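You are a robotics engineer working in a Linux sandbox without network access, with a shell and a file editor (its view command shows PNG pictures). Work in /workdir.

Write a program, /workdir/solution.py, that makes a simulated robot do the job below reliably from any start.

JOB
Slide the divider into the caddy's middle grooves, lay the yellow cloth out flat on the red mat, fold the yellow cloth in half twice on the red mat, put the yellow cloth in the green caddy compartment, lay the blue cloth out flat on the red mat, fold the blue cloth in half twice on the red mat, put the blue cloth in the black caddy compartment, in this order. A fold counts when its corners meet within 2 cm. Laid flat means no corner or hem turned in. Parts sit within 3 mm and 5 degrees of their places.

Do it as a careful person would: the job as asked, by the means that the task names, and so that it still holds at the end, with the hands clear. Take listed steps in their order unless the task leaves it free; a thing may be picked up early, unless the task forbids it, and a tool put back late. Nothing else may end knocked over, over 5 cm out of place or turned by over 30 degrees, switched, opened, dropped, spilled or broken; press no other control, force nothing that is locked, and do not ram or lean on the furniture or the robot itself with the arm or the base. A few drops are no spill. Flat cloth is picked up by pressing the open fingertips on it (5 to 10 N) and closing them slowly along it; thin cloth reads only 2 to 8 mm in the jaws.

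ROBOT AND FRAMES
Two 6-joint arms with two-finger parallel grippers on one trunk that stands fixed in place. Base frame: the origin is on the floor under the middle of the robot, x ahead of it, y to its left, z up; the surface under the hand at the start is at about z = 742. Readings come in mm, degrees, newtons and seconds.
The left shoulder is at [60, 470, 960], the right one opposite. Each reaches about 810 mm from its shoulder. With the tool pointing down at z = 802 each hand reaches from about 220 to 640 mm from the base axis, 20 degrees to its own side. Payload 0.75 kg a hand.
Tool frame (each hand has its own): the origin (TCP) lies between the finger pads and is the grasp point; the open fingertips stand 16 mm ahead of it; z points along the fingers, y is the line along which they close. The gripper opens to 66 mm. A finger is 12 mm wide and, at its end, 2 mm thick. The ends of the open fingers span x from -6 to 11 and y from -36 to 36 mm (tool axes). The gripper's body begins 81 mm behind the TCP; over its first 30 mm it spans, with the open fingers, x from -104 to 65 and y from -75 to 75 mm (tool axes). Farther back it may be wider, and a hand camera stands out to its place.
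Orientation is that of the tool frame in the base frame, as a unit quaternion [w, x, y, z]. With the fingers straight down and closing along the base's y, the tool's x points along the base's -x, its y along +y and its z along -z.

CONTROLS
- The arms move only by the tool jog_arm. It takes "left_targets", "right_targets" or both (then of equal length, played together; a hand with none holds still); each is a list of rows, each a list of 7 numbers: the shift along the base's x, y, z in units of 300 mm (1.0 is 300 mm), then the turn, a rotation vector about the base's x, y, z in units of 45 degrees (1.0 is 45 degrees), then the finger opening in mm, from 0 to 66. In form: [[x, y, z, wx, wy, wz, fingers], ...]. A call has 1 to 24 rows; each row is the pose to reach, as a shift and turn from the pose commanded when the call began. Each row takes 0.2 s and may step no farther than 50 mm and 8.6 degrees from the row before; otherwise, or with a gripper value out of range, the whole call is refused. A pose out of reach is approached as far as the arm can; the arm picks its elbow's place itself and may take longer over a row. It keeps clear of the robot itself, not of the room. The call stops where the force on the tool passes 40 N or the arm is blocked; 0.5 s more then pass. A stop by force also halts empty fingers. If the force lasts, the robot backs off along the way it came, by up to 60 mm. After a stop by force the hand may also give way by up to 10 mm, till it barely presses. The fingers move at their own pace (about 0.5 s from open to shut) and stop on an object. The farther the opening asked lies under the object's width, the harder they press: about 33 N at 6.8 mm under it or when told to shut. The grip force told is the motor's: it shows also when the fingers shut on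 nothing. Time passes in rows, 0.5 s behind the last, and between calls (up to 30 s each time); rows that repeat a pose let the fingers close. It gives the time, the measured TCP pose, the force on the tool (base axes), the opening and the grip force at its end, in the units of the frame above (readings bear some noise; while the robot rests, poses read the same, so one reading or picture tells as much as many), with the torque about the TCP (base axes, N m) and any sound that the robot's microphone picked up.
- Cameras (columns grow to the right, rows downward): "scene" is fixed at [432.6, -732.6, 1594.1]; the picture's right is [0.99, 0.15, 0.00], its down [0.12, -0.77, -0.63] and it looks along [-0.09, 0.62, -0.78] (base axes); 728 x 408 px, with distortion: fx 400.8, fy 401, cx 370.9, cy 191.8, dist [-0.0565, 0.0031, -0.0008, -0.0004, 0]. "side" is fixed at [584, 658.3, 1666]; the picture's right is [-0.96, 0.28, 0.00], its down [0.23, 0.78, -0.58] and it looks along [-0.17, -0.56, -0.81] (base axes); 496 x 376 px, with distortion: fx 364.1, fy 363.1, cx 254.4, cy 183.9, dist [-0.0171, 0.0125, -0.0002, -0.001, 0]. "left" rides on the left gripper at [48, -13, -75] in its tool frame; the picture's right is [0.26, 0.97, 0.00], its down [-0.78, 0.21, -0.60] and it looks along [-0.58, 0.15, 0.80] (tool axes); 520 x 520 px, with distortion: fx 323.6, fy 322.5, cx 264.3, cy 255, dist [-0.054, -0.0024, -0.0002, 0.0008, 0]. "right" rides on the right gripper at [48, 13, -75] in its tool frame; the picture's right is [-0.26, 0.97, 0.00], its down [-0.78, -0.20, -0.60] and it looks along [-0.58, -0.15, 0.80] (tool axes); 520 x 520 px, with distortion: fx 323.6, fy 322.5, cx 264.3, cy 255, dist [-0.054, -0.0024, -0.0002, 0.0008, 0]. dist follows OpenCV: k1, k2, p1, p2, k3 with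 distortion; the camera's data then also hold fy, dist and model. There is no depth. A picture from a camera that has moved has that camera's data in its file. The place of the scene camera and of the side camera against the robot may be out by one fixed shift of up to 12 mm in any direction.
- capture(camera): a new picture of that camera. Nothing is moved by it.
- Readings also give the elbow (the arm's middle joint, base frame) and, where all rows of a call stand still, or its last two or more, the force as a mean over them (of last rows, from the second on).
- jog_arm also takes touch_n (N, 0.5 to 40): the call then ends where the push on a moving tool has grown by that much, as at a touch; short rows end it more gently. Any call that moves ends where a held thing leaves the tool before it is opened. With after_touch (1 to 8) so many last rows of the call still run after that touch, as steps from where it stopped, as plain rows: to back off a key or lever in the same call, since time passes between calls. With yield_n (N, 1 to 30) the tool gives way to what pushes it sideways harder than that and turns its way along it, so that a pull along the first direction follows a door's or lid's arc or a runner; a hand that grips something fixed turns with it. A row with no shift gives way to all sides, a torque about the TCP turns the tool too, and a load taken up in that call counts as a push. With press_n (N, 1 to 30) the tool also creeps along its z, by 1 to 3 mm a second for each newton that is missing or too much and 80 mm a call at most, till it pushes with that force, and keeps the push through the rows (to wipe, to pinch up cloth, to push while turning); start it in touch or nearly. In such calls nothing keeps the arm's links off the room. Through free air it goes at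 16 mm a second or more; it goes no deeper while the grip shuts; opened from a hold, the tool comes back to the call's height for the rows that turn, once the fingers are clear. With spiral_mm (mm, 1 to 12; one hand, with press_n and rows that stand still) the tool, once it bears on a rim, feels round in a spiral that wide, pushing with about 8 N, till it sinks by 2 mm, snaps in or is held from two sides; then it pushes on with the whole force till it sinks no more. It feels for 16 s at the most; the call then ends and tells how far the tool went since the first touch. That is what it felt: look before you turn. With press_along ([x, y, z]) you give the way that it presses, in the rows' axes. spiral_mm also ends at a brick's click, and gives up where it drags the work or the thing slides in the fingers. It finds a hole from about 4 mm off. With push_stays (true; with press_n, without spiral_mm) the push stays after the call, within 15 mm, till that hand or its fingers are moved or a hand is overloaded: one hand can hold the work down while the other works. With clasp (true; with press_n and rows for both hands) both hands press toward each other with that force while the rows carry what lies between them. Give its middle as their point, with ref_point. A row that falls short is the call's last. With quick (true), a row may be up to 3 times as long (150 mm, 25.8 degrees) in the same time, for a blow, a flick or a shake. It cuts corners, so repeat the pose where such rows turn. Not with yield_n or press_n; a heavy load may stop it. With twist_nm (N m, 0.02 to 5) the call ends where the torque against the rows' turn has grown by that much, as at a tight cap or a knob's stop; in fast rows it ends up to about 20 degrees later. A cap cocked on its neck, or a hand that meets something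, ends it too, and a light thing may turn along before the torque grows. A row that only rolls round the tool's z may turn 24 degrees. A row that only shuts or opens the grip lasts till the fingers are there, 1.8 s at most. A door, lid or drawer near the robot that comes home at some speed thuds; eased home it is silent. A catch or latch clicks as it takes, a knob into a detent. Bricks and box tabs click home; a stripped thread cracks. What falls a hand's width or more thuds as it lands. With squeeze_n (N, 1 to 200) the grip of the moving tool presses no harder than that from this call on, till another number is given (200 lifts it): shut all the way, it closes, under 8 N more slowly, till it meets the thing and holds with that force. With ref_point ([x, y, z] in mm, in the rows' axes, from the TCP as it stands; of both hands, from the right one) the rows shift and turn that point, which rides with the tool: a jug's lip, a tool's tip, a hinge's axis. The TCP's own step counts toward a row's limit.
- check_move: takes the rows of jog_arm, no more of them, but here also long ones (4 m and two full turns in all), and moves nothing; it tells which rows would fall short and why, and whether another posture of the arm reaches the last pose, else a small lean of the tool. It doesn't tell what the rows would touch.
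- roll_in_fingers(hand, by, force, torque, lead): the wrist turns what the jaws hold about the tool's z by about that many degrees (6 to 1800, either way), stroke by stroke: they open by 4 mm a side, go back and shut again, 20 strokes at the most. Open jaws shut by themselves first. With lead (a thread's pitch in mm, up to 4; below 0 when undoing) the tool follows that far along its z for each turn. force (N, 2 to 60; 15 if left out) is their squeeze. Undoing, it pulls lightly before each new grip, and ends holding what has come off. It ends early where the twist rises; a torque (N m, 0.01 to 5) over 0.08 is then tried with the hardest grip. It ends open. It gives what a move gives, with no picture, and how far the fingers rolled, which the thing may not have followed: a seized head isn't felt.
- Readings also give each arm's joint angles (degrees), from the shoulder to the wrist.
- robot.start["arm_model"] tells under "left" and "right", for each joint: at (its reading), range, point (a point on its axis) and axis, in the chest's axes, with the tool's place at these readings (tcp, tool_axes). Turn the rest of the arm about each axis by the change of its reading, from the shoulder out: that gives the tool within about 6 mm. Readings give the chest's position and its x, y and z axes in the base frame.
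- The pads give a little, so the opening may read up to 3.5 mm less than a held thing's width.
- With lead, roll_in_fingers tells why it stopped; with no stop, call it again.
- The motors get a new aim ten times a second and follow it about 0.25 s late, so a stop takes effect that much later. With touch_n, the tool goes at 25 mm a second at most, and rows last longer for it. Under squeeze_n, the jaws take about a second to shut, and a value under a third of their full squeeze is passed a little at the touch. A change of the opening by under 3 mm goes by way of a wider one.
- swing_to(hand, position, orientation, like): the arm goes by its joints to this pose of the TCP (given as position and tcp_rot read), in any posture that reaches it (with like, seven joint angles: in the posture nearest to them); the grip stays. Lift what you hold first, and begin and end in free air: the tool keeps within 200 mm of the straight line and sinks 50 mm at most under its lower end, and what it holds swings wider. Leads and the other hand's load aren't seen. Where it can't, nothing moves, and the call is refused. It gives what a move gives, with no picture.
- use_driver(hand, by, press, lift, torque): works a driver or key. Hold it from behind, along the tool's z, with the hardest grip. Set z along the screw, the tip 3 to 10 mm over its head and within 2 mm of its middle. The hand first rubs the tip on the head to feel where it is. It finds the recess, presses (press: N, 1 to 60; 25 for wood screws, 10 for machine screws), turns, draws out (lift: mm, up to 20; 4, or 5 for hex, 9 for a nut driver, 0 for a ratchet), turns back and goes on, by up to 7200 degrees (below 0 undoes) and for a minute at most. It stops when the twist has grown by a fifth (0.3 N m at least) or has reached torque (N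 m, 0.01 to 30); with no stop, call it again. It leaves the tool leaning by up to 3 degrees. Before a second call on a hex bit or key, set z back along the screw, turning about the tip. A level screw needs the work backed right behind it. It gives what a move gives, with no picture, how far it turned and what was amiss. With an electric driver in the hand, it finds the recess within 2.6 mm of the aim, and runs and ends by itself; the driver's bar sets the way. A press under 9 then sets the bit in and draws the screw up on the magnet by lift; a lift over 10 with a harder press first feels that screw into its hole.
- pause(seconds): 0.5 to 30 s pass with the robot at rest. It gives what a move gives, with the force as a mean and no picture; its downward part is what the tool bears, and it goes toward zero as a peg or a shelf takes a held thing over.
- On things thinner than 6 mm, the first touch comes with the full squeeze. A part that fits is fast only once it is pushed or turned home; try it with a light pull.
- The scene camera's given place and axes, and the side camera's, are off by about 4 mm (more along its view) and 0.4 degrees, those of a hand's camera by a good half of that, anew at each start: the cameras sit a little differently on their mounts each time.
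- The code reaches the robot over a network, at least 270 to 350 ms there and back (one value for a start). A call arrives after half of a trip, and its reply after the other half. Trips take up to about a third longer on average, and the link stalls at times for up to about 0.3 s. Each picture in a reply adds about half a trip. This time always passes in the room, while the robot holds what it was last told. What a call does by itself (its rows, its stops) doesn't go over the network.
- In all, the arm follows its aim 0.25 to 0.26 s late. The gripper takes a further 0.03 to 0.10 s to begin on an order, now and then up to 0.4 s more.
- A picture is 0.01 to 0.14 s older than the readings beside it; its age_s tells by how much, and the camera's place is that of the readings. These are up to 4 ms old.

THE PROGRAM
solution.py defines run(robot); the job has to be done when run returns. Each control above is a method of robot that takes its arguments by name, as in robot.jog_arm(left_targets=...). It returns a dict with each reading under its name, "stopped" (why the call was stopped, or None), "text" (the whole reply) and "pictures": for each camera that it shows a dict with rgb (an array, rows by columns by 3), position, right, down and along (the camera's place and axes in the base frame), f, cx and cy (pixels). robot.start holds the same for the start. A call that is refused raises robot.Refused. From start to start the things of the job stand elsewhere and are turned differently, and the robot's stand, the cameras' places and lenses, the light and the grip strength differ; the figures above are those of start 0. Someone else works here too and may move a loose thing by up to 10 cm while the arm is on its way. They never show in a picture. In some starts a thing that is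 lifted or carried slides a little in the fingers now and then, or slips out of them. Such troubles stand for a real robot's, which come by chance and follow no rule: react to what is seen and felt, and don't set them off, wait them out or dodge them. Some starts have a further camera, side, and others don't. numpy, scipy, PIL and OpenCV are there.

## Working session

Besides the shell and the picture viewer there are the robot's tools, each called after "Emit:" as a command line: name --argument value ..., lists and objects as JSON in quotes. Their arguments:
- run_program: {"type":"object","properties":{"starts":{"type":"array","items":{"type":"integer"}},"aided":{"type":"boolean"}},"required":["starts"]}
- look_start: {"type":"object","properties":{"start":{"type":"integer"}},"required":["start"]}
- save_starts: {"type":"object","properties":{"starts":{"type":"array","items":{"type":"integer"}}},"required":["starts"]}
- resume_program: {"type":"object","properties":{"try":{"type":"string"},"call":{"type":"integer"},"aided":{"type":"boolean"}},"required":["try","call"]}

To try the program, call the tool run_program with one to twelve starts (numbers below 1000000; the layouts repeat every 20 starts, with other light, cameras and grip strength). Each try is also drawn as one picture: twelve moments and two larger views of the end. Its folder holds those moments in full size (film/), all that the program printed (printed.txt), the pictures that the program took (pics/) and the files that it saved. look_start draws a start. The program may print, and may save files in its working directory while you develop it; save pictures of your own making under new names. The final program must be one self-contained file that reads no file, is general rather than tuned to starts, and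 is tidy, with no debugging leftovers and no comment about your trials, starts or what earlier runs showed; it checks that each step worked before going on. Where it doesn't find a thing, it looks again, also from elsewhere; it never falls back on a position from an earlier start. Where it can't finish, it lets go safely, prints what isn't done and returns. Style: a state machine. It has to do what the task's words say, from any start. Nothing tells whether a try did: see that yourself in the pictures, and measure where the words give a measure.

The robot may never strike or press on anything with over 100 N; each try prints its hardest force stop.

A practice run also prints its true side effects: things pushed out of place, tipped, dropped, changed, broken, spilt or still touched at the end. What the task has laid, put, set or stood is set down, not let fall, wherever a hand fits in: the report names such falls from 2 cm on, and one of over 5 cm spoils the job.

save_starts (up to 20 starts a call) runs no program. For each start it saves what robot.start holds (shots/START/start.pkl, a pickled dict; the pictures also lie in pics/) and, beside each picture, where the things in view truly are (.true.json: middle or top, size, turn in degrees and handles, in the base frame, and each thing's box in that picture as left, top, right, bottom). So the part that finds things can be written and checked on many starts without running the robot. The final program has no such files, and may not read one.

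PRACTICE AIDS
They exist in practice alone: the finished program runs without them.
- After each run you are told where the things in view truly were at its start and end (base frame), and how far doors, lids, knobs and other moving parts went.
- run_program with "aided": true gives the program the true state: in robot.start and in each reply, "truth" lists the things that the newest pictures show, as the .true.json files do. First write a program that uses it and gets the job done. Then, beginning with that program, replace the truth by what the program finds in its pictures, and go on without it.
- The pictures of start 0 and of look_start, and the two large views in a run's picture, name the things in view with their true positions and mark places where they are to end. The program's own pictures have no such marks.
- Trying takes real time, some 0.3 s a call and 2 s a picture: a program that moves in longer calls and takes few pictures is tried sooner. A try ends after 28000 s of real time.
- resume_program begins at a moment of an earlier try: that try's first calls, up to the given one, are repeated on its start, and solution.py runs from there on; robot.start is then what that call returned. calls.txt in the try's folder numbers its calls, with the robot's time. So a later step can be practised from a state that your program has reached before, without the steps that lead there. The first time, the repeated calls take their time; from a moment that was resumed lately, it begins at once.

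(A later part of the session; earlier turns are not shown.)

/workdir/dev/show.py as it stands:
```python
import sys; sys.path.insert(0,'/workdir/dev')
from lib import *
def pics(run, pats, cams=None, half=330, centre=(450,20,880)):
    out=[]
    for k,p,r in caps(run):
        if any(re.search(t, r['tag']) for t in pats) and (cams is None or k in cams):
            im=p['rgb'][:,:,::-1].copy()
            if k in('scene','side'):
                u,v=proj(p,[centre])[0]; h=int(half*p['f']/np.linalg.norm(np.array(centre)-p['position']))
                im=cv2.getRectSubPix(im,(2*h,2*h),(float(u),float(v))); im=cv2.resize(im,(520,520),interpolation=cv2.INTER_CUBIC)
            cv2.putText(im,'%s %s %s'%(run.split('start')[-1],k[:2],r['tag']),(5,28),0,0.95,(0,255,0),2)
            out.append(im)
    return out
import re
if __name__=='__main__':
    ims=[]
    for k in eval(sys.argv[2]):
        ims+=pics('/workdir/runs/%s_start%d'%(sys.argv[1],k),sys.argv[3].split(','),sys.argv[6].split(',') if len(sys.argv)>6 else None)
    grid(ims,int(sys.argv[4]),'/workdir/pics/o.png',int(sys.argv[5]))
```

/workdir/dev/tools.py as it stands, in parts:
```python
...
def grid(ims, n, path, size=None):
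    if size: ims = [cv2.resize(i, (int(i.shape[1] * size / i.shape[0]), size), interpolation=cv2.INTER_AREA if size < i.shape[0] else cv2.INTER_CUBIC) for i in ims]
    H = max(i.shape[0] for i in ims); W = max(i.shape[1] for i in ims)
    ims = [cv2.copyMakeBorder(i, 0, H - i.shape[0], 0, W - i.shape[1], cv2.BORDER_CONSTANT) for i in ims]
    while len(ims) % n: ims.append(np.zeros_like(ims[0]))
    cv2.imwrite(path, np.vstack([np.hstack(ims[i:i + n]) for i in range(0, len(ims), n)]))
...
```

View /workdir/pics/o.png

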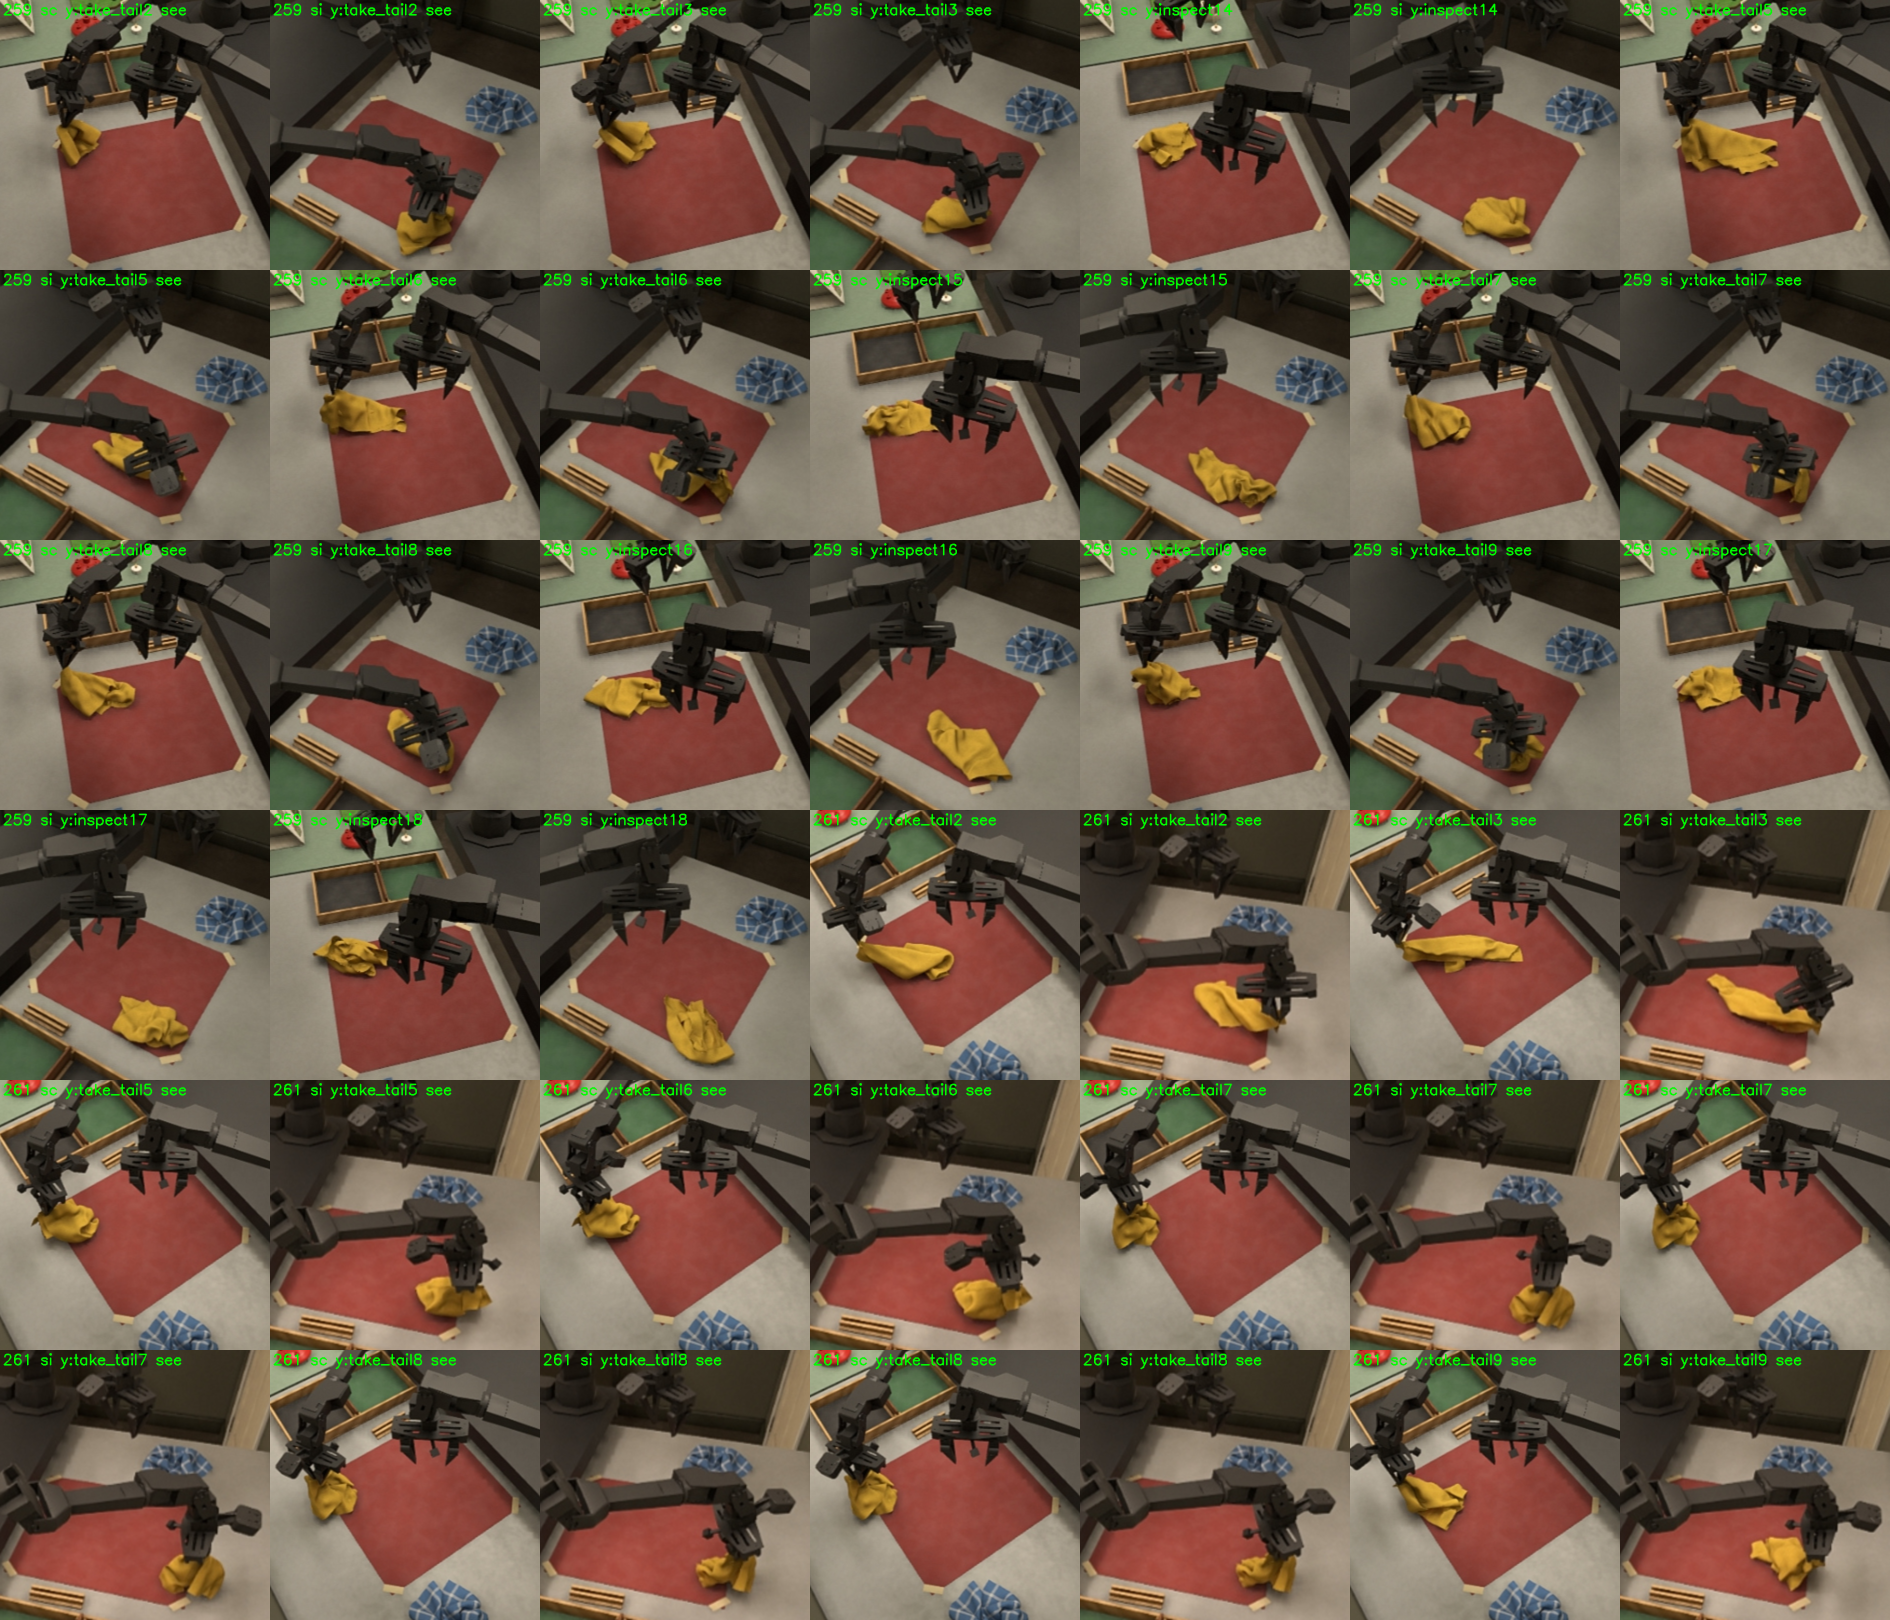

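```bash
cd /workdir; cat src/c_arm.py
```

```text
# ---------------------------------------------------------------- arms

FINGER_PARTS = np.array([[(x, y, z) for z, xs, ys in part for x in xs for y in ys] for part in (
    ((17, (-8, 9), (-1.5, 4)), (-50, (-18, 24), (-1, 30))), ((-32, (-15, 21), (8, 60)), (-62, (-20, 26), (0, 60))))])


class Pose:
    """A hand's place, its heading about the vertical, the lean of its fingers and their opening."""

    def __init__(self, position, yaw, lean=(0.0, 0.0), grip=None):
        self.position = np.array(position, float)
        self.yaw = float(yaw)
        self.lean = np.array(lean, float)
        self.grip = grip

    @classmethod
    def of(cls, position, matrix, near_yaw):
        fingers = matrix[:, 2]
        lean = unit(fingers[:2]) * math.degrees(math.acos(np.clip(-fingers[2], -1, 1)))
        upright = turn([-lean[1], lean[0], 0]) @ matrix
        return cls(position, near_yaw + wrap(heading(-upright[:2, 0]) - near_yaw), lean)

    @property
    def matrix(self):
        return tool(self.yaw, length(self.lean), heading(self.lean))

    @property
    def tip(self):
        return self.position + self.matrix @ FINGERTIP

    def but(self, position=None, yaw=None, lean=None, grip=None, by=(0, 0, 0)):
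        return Pose((self.position if position is None else position) + np.asarray(by, float),
                    self.yaw if yaw is None else yaw, self.lean if lean is None else lean,
                    self.grip if grip is None else grip)

    def with_tip_at(self, tip):
        return self.but(by=np.asarray(tip, float) - self.tip)

    def blend(self, other, share):
        return Pose(self.position + share * (other.position - self.position),
                    self.yaw + share * (other.yaw - self.yaw), self.lean + share * (other.lean - self.lean),
                    self.grip + share * (other.grip - self.grip))


class Arm:
    """One arm's geometry, and a model of how far its readings lie from the truth.

    The model holds six joint offsets, a shift of the base and the hand camera's seat. It is learnt
    from the edges of the mat in the hand camera's pictures.
    """

    SPAN = 588.0
    PRIOR = np.r_[1.0, 0.5, 0.6, 2.5, 1.6, 2.2, 10.0, 10.0, 2.0, 2.6, 1.5, 2.6, 0.2, 0.2, 0.1]
    BALLS = np.array([[0, 50, -98, 33], [0, -50, -98, 33], [-80, 0, -85, 33], [-40, 0, -110, 25], [45, 0, -88, 27],
                      [0, 0, -105, 40], [0, 0, -150, 42], [0, 25, -50, 25], [0, -25, -50, 25], [0, 0, -5, 30]])
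    SLACK = np.diag([0.4, 0.4, 0.4, 0.05, 0.05, 0.05]) ** 2

    def __init__(self, hand, start):
        model = start["arm_model"][hand]
        points = np.array(model["point"], float)
        self.hand = hand
        self.shoulder = points[1] + start["chest position"]
        self.upper = length(points[3] - points[1])
        self.fore = length(points[5] - points[3])
        self.wrist_to_tcp = length(np.array(model["tcp"]) - points[5])
        self.grip = OPEN
        self.information = np.diag(self.PRIOR ** -2.0)
        self.evidence = np.zeros(len(self.PRIOR))
        self.errors = np.zeros(len(self.PRIOR))

    def radial(self, position):
        return heading(np.asarray(position)[:2] - self.shoulder[:2])

    def within_turn(self, position, yaw):
        """The heading nearest to this one that the wrist reaches there without going round."""
        radial = self.radial(position)
        return float(np.clip(yaw, radial - 165, radial + 165))

    def elbow_for(self, wrists):
        """Where the elbow stands, upward, for wrists at these places."""
        way = wrists - self.shoulder
        flat = np.linalg.norm(way[..., :2], axis=-1, keepdims=True)
        span = np.clip(np.linalg.norm(way, axis=-1, keepdims=True), 50, self.upper + self.fore - 1)
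        rise = (np.arctan2(way[..., 2:], flat)
                + np.arccos((self.upper ** 2 + span ** 2 - self.fore ** 2) / (2 * self.upper * span)))
        return self.shoulder + self.upper * (np.cos(rise) * way * [1, 1, 0] / flat + np.sin(rise) * UP)

    def bulk(self, pose):
        """Middles and radii of balls that fill the gripper and the forearm."""
        matrix = pose.matrix
        wrist = pose.position - self.wrist_to_tcp * matrix[:, 2]
        forearm = np.linspace(wrist, self.elbow_for(wrist), 7)
        return np.vstack([pose.position + self.BALLS[:, :3] @ matrix.T, forearm]), np.r_[self.BALLS[:, 3], [48] * 7]

    def joint_axes(self, pose):
        fingers = pose.matrix[:, 2]
        wrist = pose.position - self.wrist_to_tcp * fingers
        elbow = self.elbow_for(wrist)
        across = unit(np.cross(UP, wrist - self.shoulder))
        forearm = unit(wrist - elbow)
        return [(UP, self.shoulder), (across, self.shoulder), (across, elbow),
                (forearm, wrist), (unit(np.cross(forearm, fingers)), wrist), (fingers, wrist)]

    def least_lean(self, read, way, most):
        """How much farther a pose has to lean that way for the arm to reach it, or None."""
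        extra = np.arange(0, most, 1.0)
        leans = np.radians(read.lean + extra[:, None] * way)
        sizes = np.linalg.norm(leans, axis=1, keepdims=True) + 1e-9
        fingers = np.c_[leans / sizes * np.sin(sizes), -np.cos(sizes)]
        wrists = read.tip - (self.wrist_to_tcp + FINGERTIP[2]) * fingers
        elbows = self.elbow_for(wrists)
        forearms = (wrists - elbows) / self.fore
        across = np.cross(UP, unit(read.tip - self.shoulder))
        fits = ((np.linalg.norm(wrists - self.shoulder, axis=1) < self.SPAN)
                & (elbows[:, 2] > self.shoulder[2] + 0.22 * self.upper)
                & (np.cross(forearms, fingers) @ across > 0.17) & ((forearms * fingers).sum(axis=1) > -0.5))
        return float(extra[fits.argmax()]) if fits.any() else None

    def within_reach(self, read):
        out = toward(self.radial(read.tip))
        extra = self.least_lean(read, out, 95)
        return read.but(lean=read.lean + extra * out).with_tip_at(read.tip) if extra else read

    def leaning(self, tip, yaw, level=False, least=0.0, grip=None):
        """The most upright pose with the fingertips there, or None; if level, both are at one height."""
        out = toward(self.radial(tip))
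        way = toward(yaw) * np.sign(toward(yaw) @ out + 1e-9) if level else out
        pose = Pose(tip, yaw, least * way, grip).with_tip_at(tip)
        extra = self.least_lean(self.read_of(pose), way, 38 - least if level else 95)
        return None if extra is None else pose.but(lean=(least + extra + min(extra, 2)) * way).with_tip_at(tip)

    def aiming(self, target, yaw, tilt, distance, sight=None):
        """A pose whose camera has a point clear of the fingers, on a line of sight so far off the vertical."""
        way = toward(yaw if sight is None else sight)
        pose = Pose(target, yaw, tilt * way - 13 * toward(yaw), OPEN)
        down, ahead = distance * toward(tilt)
        return pose.but(by=at(-ahead * way, down) - pose.matrix @ [48, 0, -75])

    def error_terms(self, pose, camera=None):
        """How each of the model's numbers shifts and turns the tool, or else its camera, about the TCP."""
        terms = np.zeros((6, len(self.PRIOR)))
        for k, (axis, point) in enumerate(self.joint_axes(pose)):
            terms[:, k] = np.r_[np.radians(np.cross(axis, pose.position - point)), axis]
        terms[:3, 6:9] = np.eye(3)
        if camera is not None:
            terms[:3, 9:12] = pose.matrix
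            for k, axis in enumerate(pose.matrix.T):
                terms[:, 12 + k] = np.r_[np.radians(np.cross(axis, pose.position - camera)), axis]
        return terms

    def _moved(self, pose, sign):
        error = sign * self.error_terms(pose) @ self.errors
        return Pose.of(pose.position + error[:3], turn(error[3:]) @ pose.matrix, pose.yaw).but(grip=pose.grip)

    def true_of(self, read):
        return self._moved(read, 1)

    def read_of(self, true):
        return self._moved(true, -1)

    def learn(self, view, read, mat):
        fit = fit_to_mat(view, mat, read.position, 20.0, 6.0)
        if fit is None:
            return False
        terms = self.error_terms(read, view.position)
        noise = 0.2 * fit[1] + self.SLACK
        surprise = fit[0] - terms @ self.errors
        spread = noise + terms @ np.linalg.solve(self.information, terms.T)
        if surprise @ np.linalg.solve(spread, surprise) > 60:
            return False
        self.information += terms.T @ np.linalg.solve(noise, terms)
        self.evidence += terms.T @ np.linalg.solve(noise, fit[0])
        self.errors = np.linalg.solve(self.information, self.evidence)
        return True

    def place_camera(self, view, read):
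        error = self.error_terms(read, view.position) @ self.errors
        view.correct(error[:3], turn(error[3:]), read.position)


class Rig:
    """The robot: moves given as true poses, and pictures with true camera poses."""

    def __init__(self, robot):
        self.robot = robot
        self.reading = robot.start
        self.arms = {hand: Arm(hand, robot.start) for hand in HANDS}
        self.fixed = {name: None for name in ("scene", "side") if name in robot.start["pictures"]}
        self.casts = {}

    def read(self, hand):
        w, x, y, z = self.reading[hand + "_tcp_rot"]
        position = np.array(self.reading[hand + "_position"], float)
        pose = Pose.of(position, Rotation.from_quat([x, y, z, w]).as_matrix(), self.arms[hand].radial(position))
        return pose.but(grip=self.arms[hand].grip)

    def pose(self, hand):
        return self.arms[hand].true_of(self.read(hand))

    def opening(self, hand):
        return float(self.reading[hand + "_opening"])

    def clearance(self, poses):
        """The gap between the two grippers and forearms; a hand with no pose given stays as it is."""
        (left, left_radii), (right, right_radii) = (self.arms[hand].bulk(poses.get(hand) or self.pose(hand))
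                                                    for hand in HANDS)
        return float((np.linalg.norm(left[:, None] - right, axis=2) - left_radii[:, None] - right_radii).min())

    def way_aside(self, hand):
        """The way that takes a hand up and out to its own side."""
        now = self.pose(hand)
        return [now.but(by=UP * max(0, 900 - now.position[2])), Pose([350, SIDE[hand] * 400, 1050], -SIDE[hand] * 45)]

    def park(self, hand):
        return self.move({hand: self.way_aside(hand)})

    def untangle(self, hand):
        """Swing an arm whose wrist has flipped over back to its usual posture."""
        joints = self.reading[hand + "_joint angles"]
        if abs(joints[4]) < 100 and joints[5] > -5:
            return
        self.move({hand: self.pose(hand).but(by=80 * UP)})
        x, y, z, w = Rotation.from_matrix(tool(-SIDE[hand] * 45)).as_quat()
        self.reading = self.robot.swing_to(hand=hand, position=[380.0, SIDE[hand] * 300, 1020.0],
                                           orientation=[w, x, y, z], like=[28, 0, 0, 100, 0, 80, -17])

    def picture(self, camera):
        view = View(self.robot.capture(camera=camera)["pictures"][camera], self.casts.get(camera))
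        self.casts[camera] = view.cast
        return view

    def look(self, camera, learn_from=None):
        view = self.picture(camera)
        if camera in HANDS:
            if learn_from is not None:
                self.arms[camera].learn(view, self.read(camera), learn_from)
            self.arms[camera].place_camera(view, self.read(camera))
            pose = self.pose(camera)
            for part in FINGER_PARTS + [0, self.opening(camera) / 2, 0]:
                for side in (1, -1):
                    view.blank_out(pose.position + part * [1, side, 1] @ pose.matrix.T)
        elif self.fixed[camera] is not None:
            view.correct(self.fixed[camera][:3], turn(self.fixed[camera][3:]), view.position)
        return view

    def calibrate(self, mat):
        """Learn from the mat's edges where the hands and all the cameras truly are."""
        for x, y, z, yaw, lean in ((-150, 170, 900, -35, 0), (-40, 200, 880, -70, 24), (170, 210, 900, -135, 0),
                                   (50, 220, 960, -105, 0), (-110, 200, 1064, -62, 0)):
            self.move({hand: self.arms[hand].leaning(at(mat.world([x, y * side]), z), yaw * side, least=lean, grip=OPEN)
                       for hand, side in SIDE.items()})
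            for hand in HANDS:
                self.look(hand, mat)
        for camera in self.fixed:
            view = self.picture(camera)
            fit = fit_to_mat(view, mat, view.position, 12.0, 0.5)
            self.fixed[camera] = fit and fit[0]

    def jog(self, rows, **options):
        """Play rows of poses as they are to be read, as shifts from the present readings."""
        targets = {}
        for hand, poses in rows.items():
            now = self.read(hand)
            targets[hand + "_targets"] = [
                [*map(float, (pose.position - now.position) / 300),
                 *map(float, turn_vector(pose.matrix @ now.matrix.T) / 45), float(np.clip(pose.grip, 0, OPEN))]
                for pose in poses]
        try:
            self.reading = self.robot.jog_arm(**targets, **options)
        except self.robot.Refused as refusal:
            return str(refusal)
        for hand, poses in rows.items():
            self.arms[hand].grip = poses[-1].grip
        return self.reading["stopped"]

    def pause(self, seconds):
        self.reading = self.robot.pause(seconds=seconds)

    def rows_along(self, ways, step):
        """Rows that take the hands together through their true poses, leaning where the reach asks for it."""
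        rows = [{hand: self.read(hand) for hand in ways}]
        for k in range(max(map(len, ways.values()))):
            goals = {}
            for hand, way in ways.items():
                goal = self.arms[hand].read_of(way[min(k, len(way) - 1)])
                radial = self.arms[hand].radial(goal.position)
                goals[hand] = goal.but(yaw=radial + wrap(goal.yaw - radial),
                                       grip=rows[-1][hand].grip if goal.grip is None else goal.grip)
            for row in steps_between(rows[-1], goals, step, 7.0):
                row = {hand: self.arms[hand].within_reach(pose) for hand, pose in row.items()}
                rows += steps_between(rows[-1], row, 48.0, 8.0)
        return rows[1:]

    def move(self, ways, step=44.0, rest=0, **options):
        """Take the hands through their true poses. Gives why they stopped short, or None."""
        rows = self.rows_along({hand: way if isinstance(way, list) else [way] for hand, way in ways.items()}, step)
        gap = min(self.clearance({hand: self.arms[hand].true_of(pose) for hand, pose in row.items()}) for row in rows)
        idle = [hand for hand in HANDS if hand not in ways and self.arms[hand].grip > 0]
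        if idle and gap < min(40, self.clearance({}) - 3):
            self.park(idle[0])
        elif gap < min(-12, self.clearance({}) - 3):
            return "the other arm is in the way"
        rows += rows[-1:] * rest
        for _ in range(len(rows) // 20 + 4):
            now = {hand: self.read(hand) for hand in ways}
            now = {hand: pose.but(yaw=rows[0][hand].yaw + wrap(pose.yaw - rows[0][hand].yaw))
                   for hand, pose in now.items()}
            rows = steps_between(now, rows[0], 49.0, 8.2) + rows[1:]
            stopped = self.jog({hand: [row[hand] for row in rows[:24]] for hand in ways}, **options)
            cut = re.search(r"in row (\d+).*left the tool|out of reach.*?row (\d+)", self.reading["text"])
            if stopped and "left the tool" not in stopped:
                return stopped
            if cut and stopped and any(rows[0][hand].grip == rows[-1][hand].grip == 0 and not self.holds(hand)
                                       for hand in ways):
                return stopped
            rows = rows[int(cut.group(1) or cut.group(2)) if cut else 24:]
            if not rows:
                return None
        return "out of reach"

    def holds(self, hand):
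        return self.arms[hand].grip == 0 and self.opening(hand) > 0.6 and self.squeeze(hand) > 1.0

    def squeeze(self, hand):
        return float(self.reading[hand + "_gripper_force"])

    def load(self, hand):
        return -float(self.reading[hand + "_contact_force"][2])


def steps_between(starts, goals, step, twist):
    """Even steps of the hands from one set of poses to another."""
    count = 1
    for hand, start in starts.items():
        goal = goals[hand]
        turned = math.hypot(goal.yaw - start.yaw, length(goal.lean - start.lean))
        turned *= 1 + max(length(start.lean), length(goal.lean)) / 300
        count = max(count, math.ceil(length(goal.position - start.position) / step), math.ceil(turned / twist))
    return [{hand: start.blend(goals[hand], k / count) for hand, start in starts.items()} for k in range(1, count + 1)]
```

```bash
cd /workdir/dev; rm -f ../pics/o.png; python - <<'E'
from show import *
R='/workdir/runs/033_start%d'
ims=pics(R%262,['y:check_once','y:take_hem'],['left','right'])+pics(R%267,['b:check_once','b:take_hem'],['left','right'])+pics(R%261,['y:check_twice','y:take_packet1 $','y:peel'],['right'])+pics(R%259,['y:inspect1[23] '],['right'])
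print(len(ims)); grid(ims,6,'/workdir/pics/o.png',330)
E
cd ../runs; grep -E "y:(take_hem1|bare_hem1)" 033_start262/trace.txt | cut -c1-230; grep -E "b:(take_hem1|bare_hem1)" 033_start267/trace.txt | cut -c1-230;  grep -E "y:(take_packet[123]) pinch" 033_start261/trace.txt | cut -c1-230
```

```text
22
#160 y:bare_hem1 sweep.touch_down t=295.4 n12   | r tip[443.9 -33.4 792.1] aim[446.3 -27.  781.4] yaw92 lean[4. 4.] F[-1. -3.  1.] o47.8 g0
#161 y:bare_hem1 sweep.touch_down t=297.2 n5   | r tip[438.5 -29.4 759.9] aim[438.2 -27.8 762.3] yaw91 lean[1. 2.] F[-5. -5.  2.] o47.8 g0
#162 y:bare_hem1 sweep.touch_down t=298.7 n3   | r tip[434.1 -28.2 746.3] aim[430.2 -28.5 743.2] yaw91 lean[1. 3.] F[1. 0. 2.] o47.8 g0
#163 y:bare_hem1 sweep t=300.9 n9  REACH | r tip[429.6  -5.5 744.4] aim[430.2  -4.5 746.2] yaw90 lean[1. 3.] F[ -6. -12.   7.] o47.5 g0
#164 y:bare_hem1 sweep.lift_off t=302.4 n2   | r tip[419.4   0.1 791.8] aim[429.5  -5.5 814.5] yaw91 lean[2. 4.] F[10. 13. -3.] o47.8 g0
== y:bare_hem1 -> take_hem t=302 real=894  
#165 y:take_hem1 look_closer t=304.3 n5   | r tip[428.2 -45.8 864.2] aim[430.7 -53.  842.9] yaw91 lean[1. 2.] F[1. 1. 2.] o47.8 g0
#167 y:take_hem1 pinch_surely.pinch.pinch.touch_down t=306.9 n4   | r tip[448.8 -54.9 777. ] aim[447.3 -49.4 780.9] yaw91 lean[-1. -1.] F[-10.  -9.   0.] o47.8 g0
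#168 y:take_hem1 pinch_surely.pinch.pinch.touch_down t=308.5 n3   | r tip[440.2 -52.5 753.9] aim[439.3 -49.9 761.9] yaw91 lean[-1. -0.] F[ 7.  7. -1.] o47.8 g0
#169 y:take_hem1 pinch_surely.pinch.pinch.touch_down t=309.9 n3   | r tip[434.8 -52.6 743.1] aim[431.2 -50.4 742.9] yaw91 lean[ 0. -0.] F[ 9.  8. -0.] o47.8 g0
#170 y:take_hem1 pinch_surely.pinch.pinch t=319.5 n14   | r tip[440.4 -47.6 742.8] aim[434.8 -52.6 743.1] yaw91 lean[1. 1.] F[ 2. -2. 10.] o1.6 g13
#171 y:take_hem1 pinch_surely.pinch.pinch t=322.1 n3   | r tip[440.  -48.1 743.1] aim[440.4 -47.6 742.8] yaw91 lean[1. 1.] F[4. 4. 2.] o0.1 g22
PINCH y:take_hem1 False [('right', 0.1, 21.5, [8.7, 2.2, 0.1])]
#172 y:take_hem1 pinch_surely.unpinch t=325.9 n8   | r tip[440.2 -42.8 742.7] aim[440.  -48.1 743.1] yaw92 lean[1. 1.] F[-6. -6.  9.] o47.1 g0
#173 y:take_hem1 pinch_surely.unpinch.lift_off t=327.2 n2   | r tip[434.2 -50.1 766.1] aim[440.2 -42.8 792.6] yaw92 lean[-1. -1.] F[ 1.  1. -4.] o47.8 g0
#174 y:take_hem1 pinch_surely.pinch.pinch.touch_down t=329.0 n5   | r tip[458.5 -44.3 803.6] aim[447.3 -47.3 781. ] yaw91 lean[1. 3.] F[1. 1. 2.] o47.8 g0
#175 y:take_hem1 pinch_surely.pinch.pinch.touch_down t=331.2 n7   | r tip[439.4 -48.1 760.2] aim[439.2 -47.9 761.9] yaw91 lean[-1.  0.] F[2. 1. 2.] o47.8 g0
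#176 y:take_hem1 pinch_surely.pinch.pinch.touch_down t=332.7 n3   | r tip[432.3 -47.7 743.5] aim[431.2 -48.4 742.9] yaw92 lean[-1. -0.] F[3. 3. 4.] o47.8 g0
#177 y:take_hem1 pinch_surely.pinch.pinch t=341.5 n14   | r tip[437.7 -47.2 742.1] aim[432.3 -47.7 743.5] yaw91 lean[-0.  0.] F[ 1. -1. 11.] o0.5 g4
PINCH y:take_hem1 False [('right', 0.5, 4.1, [6.5, 1.1, -0.9])]
#178 y:take_hem1 pinch_surely.unpinch t=344.2 n8   | r tip[424.8 -45.7 742.5] aim[437.7 -47.2 742.1] yaw92 lean[-2. -1.] F[-5. -3.  9.] o46.5 g0
#179 y:take_hem1 pinch_surely.unpinch.lift_off t=345.4 n2   | r tip[421.1 -50.6 769.8] aim[424.8 -45.7 792.4] yaw92 lean[-3. -2.] F[ 0.  2. -4.] o47.7 g0
#180 y:take_hem1 pinch_surely.pinch.pinch.touch_down t=347.3 n5   | r tip[455.3 -43.5 799.3] aim[447.2 -45.3 780.9] yaw91 lean[2. 1.] F[-5. -5.  1.] o47.7 g0
#181 y:take_hem1 pinch_surely.pinch.pinch.touch_down t=349.4 n6   | r tip[439.6 -46.4 763.3] aim[439.2 -45.8 761.9] yaw91 lean[1. 0.] F[-2. -2.  2.] o47.7 g0
#182 y:take_hem1 pinch_surely.pinch.pinch.touch_down t=351.0 n4   | r tip[432.4 -45.1 746. ] aim[431.2 -46.4 742.9] yaw91 lean[1. 0.] F[-1. -1.  3.] o47.7 g0
#183 y:take_hem1 pinch_surely.pinch.pinch t=360.3 n14   | r tip[440.1 -42.6 743.1] aim[432.4 -45.1 746. ] yaw91 lean[2. 1.] F[ 1.  0. 12.] o8.1 g4
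#184 y:take_hem1 pinch_surely.pinch.pinch t=361.5 n2   | r tip[440.  -42.7 743.1] aim[440.1 -42.6 743.1] yaw91 lean[2. 1.] F[ 4.  2. 10.] o8.0 g5
#185 y:take_hem1 pinch_surely.pinch.pinch t=368.9 n3   | r tip[440.2 -43.  743.3] aim[440.  -42.7 743.1] yaw91 lean[2. 1.] F[ 1.  1. -0.] o1.5 g10
#186 y:take_hem1 pinch_surely.pinch.pinch t=370.5 n3   | r tip[440.1 -43.1 743.3] aim[440.2 -43.  743.3] yaw91 lean[2. 1.] F[ 4.  5. -0.] o1.1 g28
PINCH y:take_hem1 True [('right', 1.1, 28.4, [9.0, 3.2, 0.3])]
#187 y:take_hem1  t=372.3 n5   | r tip[424.  -38.1 752.4] aim[439.9 -35.  778. ] yaw91 lean[-3. 26.] F[ 6.  7. -5.] o1.1 g28
#188 y:take_hem1  t=373.6 n2   | r tip[436.9 -35.3 771.8] aim[439.9 -35.  778. ] yaw90 lean[-1. 29.] F[ 0.  1. -4.] o1.1 g28
#190 y:take_hem1 put_hem_back t=376.0 n5   | r tip[447.9 -43.1 760.6] aim[440.1 -43.1 743.2] yaw92 lean[4. 2.] F[-8. -9.  2.] o1.1 g28
#191 y:take_hem1 put_hem_back.unpinch t=384.0 n8   | r tip[452.1 -42.  745. ] aim[447.9 -43.1 760.6] yaw92 lean[4. 3.] F[2. 2. 9.] o48.5 g0
#192 y:take_hem1 put_hem_back.unpinch.lift_off t=385.2 n2   | r tip[446.5 -47.5 767.7] aim[452.1 -42.  795. ] yaw92 lean[3. 1.] F[ 1.  0. -4.] o48.2 g0
== y:take_hem1 -> check_once t=385 real=1176  
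#333 b:bare_hem1 sweep.touch_down t=713.0 n12   | r tip[448.5 -38.2 790.2] aim[447.6 -30.1 780.4] yaw92 lean[3. 0.] F[ 0. -1.  2.] o47.9 g0
#334 b:bare_hem1 sweep.touch_down t=714.9 n5   | r tip[440.  -34.3 757.1] aim[439.6 -30.9 761.3] yaw91 lean[-0. -1.] F[-10. -10.   2.] o47.9 g0
#335 b:bare_hem1 sweep.touch_down t=716.4 n3   | r tip[434.8 -31.5 743.2] aim[431.6 -31.6 742.3] yaw91 lean[-0. -0.] F[8. 6. 4.] o47.9 g0
#336 b:bare_hem1 sweep t=719.0 n9   | r tip[425.8  -3.6 743.1] aim[431.1  -7.7 743.2] yaw91 lean[0. 0.] F[ -9. -12.   7.] o47.9 g0
#337 b:bare_hem1 sweep.lift_off t=720.4 n2   | r tip[425.4  -4.2 793.7] aim[425.6  -3.8 812.6] yaw91 lean[1. 1.] F[10. 13. -2.] o47.9 g0
== b:bare_hem1 -> take_hem t=720 real=2174  
#338 b:take_hem1 look_closer t=722.3 n5   | r tip[431.2 -51.6 854.9] aim[432.1 -55.  842.3] yaw91 lean[0. 1.] F[4. 6. 1.] o47.9 g0
#340 b:take_hem1 pinch_surely.pinch.pinch.touch_down t=725.0 n4   | r tip[452.  -50.4 784.8] aim[447.5 -50.7 780.3] yaw91 lean[-0.  0.] F[1. 1. 1.] o47.9 g0
#341 b:take_hem1 pinch_surely.pinch.pinch.touch_down t=726.6 n4   | r tip[438.7 -51.5 759.9] aim[439.5 -51.2 761.3] yaw91 lean[-0. -0.] F[3. 2. 1.] o47.9 g0
#342 b:take_hem1 pinch_surely.pinch.pinch.touch_down t=728.1 n3   | r tip[431.  -54.7 743.2] aim[431.4 -51.7 742.4] yaw92 lean[-1. -0.] F[2. 1. 2.] o47.9 g0
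#343 b:take_hem1 pinch_surely.pinch.pinch t=732.2 n14   | r tip[438.6 -54.7 742.5] aim[431.  -54.7 743.2] yaw91 lean[1. 0.] F[-2. -6. 10.] o0.0 g16
PINCH b:take_hem1 False [('right', 0.0, 15.6, [7.0, -3.6, -0.5])]
#344 b:take_hem1 pinch_surely.unpinch t=735.6 n8   | r tip[427.  -51.4 742.6] aim[438.6 -54.7 742.5] yaw91 lean[-1. -0.] F[-3. -3.  8.] o47.4 g0
#345 b:take_hem1 pinch_surely.unpinch.lift_off t=736.9 n2   | r tip[422.2 -56.4 770.6] aim[426.8 -51.9 791.9] yaw91 lean[-2. -2.] F[-0.  1. -4.] o48.0 g0
#346 b:take_hem1 pinch_surely.pinch.pinch.touch_down t=738.8 n5   | r tip[451.9 -46.4 800.2] aim[447.5 -48.6 780.3] yaw91 lean[0. 2.] F[2. 2. 2.] o48.0 g0
#347 b:take_hem1 pinch_surely.pinch.pinch.touch_down t=741.0 n6   | r tip[443.6 -50.3 760.7] aim[439.4 -49.1 761.3] yaw91 lean[-1.  0.] F[-2. -2.  2.] o48.0 g0
#348 b:take_hem1 pinch_surely.pinch.pinch.touch_down t=742.6 n4   | r tip[433.  -48.8 743.2] aim[431.4 -49.7 742.4] yaw91 lean[-1. -0.] F[6. 6. 6.] o47.9 g0
#349 b:take_hem1 pinch_surely.pinch.pinch t=752.0 n14   | r tip[439.7 -47.5 742.6] aim[433.  -48.8 743.2] yaw91 lean[-0.  0.] F[-2. -6. 12.] o0.1 g11
PINCH b:take_hem1 False [('right', 0.1, 10.7, [8.2, 1.6, -0.4])]
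#350 b:take_hem1 pinch_surely.unpinch t=755.4 n8   | r tip[426.1 -44.5 743.4] aim[439.7 -47.5 742.6] yaw92 lean[-2. -1.] F[-4. -3.  7.] o47.1 g0
#351 b:take_hem1 pinch_surely.unpinch.lift_off t=756.7 n2   | r tip[420.4 -52.4 769.6] aim[425.9 -44.9 792.7] yaw92 lean[-3. -2.] F[-1. -0. -4.] o48.1 g0
#352 b:take_hem1 pinch_surely.pinch.pinch.touch_down t=758.6 n5   | r tip[453.7 -45.  788.7] aim[447.4 -46.6 780.3] yaw91 lean[1. 0.] F[ 8.  8. -1.] o48.1 g0
#353 b:take_hem1 pinch_surely.pinch.pinch.touch_down t=760.5 n5   | r tip[440.9 -48.9 758.5] aim[439.4 -47.2 761.4] yaw91 lean[ 1. -0.] F[ 8.  8. -2.] o48.1 g0
#354 b:take_hem1 pinch_surely.pinch.pinch.touch_down t=761.9 n3   | r tip[432.6 -46.9 745.4] aim[431.4 -47.7 742.4] yaw91 lean[ 1. -0.] F[ 8.  8. -2.] o48.1 g0
#355 b:take_hem1 pinch_surely.pinch.pinch t=766.6 n14   | r tip[429.9 -38.4 742.7] aim[432.6 -46.9 745.4] yaw92 lean[2. 1.] F[-4. -4. 14.] o0.3 g16
PINCH b:take_hem1 False [('right', 0.3, 16.1, [-1.6, 8.8, -0.3])]
#356 b:take_hem1 pinch_surely.unpinch t=769.6 n8   | r tip[440.  -41.5 743.7] aim[429.9 -38.4 742.7] yaw91 lean[3. 2.] F[ 0. -2.  8.] o46.6 g0
#357 b:take_hem1 pinch_surely.unpinch.lift_off t=770.9 n2   | r tip[428.9 -49.4 764.7] aim[439.9 -41.9 793.1] yaw91 lean[ 1. -1.] F[ 2.  2. -3.] o47.6 g0
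== b:take_hem1 -> check_once t=771 real=2330  
#300 y:take_packet1 pinch.pinch.touch_down t=645.6 n4   | r tip[490.  -40.9 783.1] aim[488.7 -41.5 780.4] yaw-84 lean[-2. 12.] F[1. 0. 2.] o39.9 g0
#301 y:take_packet1 pinch.pinch.touch_down t=647.3 n4   | r tip[479.7 -44.5 756.8] aim[480.6 -41.8 761.6] yaw-84 lean[-4. 10.] F[4. 3. 1.] o39.9 g0
#302 y:take_packet1 pinch.pinch.touch_down t=648.9 n3   | r tip[470.8 -43.2 744.2] aim[472.6 -42.  742.8] yaw-83 lean[-5.  8.] F[-9. -9.  1.] o39.9 g0
#303 y:take_packet1 pinch.pinch t=652.6 n14   | r tip[452.7 -39.9 743.7] aim[437.1 -36.4 744.1] yaw-85 lean[-4.  9.] F[9. 4. 6.] o0.3 g26
#319 y:take_packet2 pinch.pinch.touch_down t=687.9 n4   | r tip[482.6 -34.9 783.6] aim[483.7 -34.6 780.4] yaw-85 lean[-2. 12.] F[-1. -0.  2.] o39.9 g0
#320 y:take_packet2 pinch.pinch.touch_down t=689.7 n4   | r tip[476.3 -33.3 762.1] aim[475.6 -35.  761.6] yaw-85 lean[-4. 10.] F[-0. -0.  2.] o39.9 g0
#321 y:take_packet2 pinch.pinch.touch_down t=691.4 n4   | r tip[469.3 -36.7 743.6] aim[467.6 -35.3 742.8] yaw-85 lean[-5.  9.] F[-6. -6.  4.] o39.9 g0
#322 y:take_packet2 pinch.pinch t=695.0 n14   | r tip[451.  -35.5 743.6] aim[435.5 -29.4 743.5] yaw-86 lean[-3.  9.] F[11.  6.  6.] o0.1 g25
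#338 y:take_packet3 pinch.pinch.touch_down t=731.1 n4   | r tip[470.4 -31.2 782.6] aim[473.2 -30.3 780.3] yaw-86 lean[-2. 10.] F[-5. -5.  1.] o39.6 g0
#339 y:take_packet3 pinch.pinch.touch_down t=732.8 n4   | r tip[467.3 -31.  762.8] aim[465.2 -30.7 761.6] yaw-86 lean[-3.  8.] F[0. 1. 2.] o39.6 g0
#340 y:take_packet3 pinch.pinch.touch_down t=734.6 n4   | r tip[458.9 -31.9 743.9] aim[457.2 -31.2 742.8] yaw-85 lean[-4.  7.] F[2. 1. 3.] o39.6 g0
#341 y:take_packet3 pinch.pinch t=738.2 n14   | r tip[439.7 -29.4 743.9] aim[424.8 -24.6 743.8] yaw-87 lean[-3.  7.] F[11.  6.  5.] o1.8 g33
```

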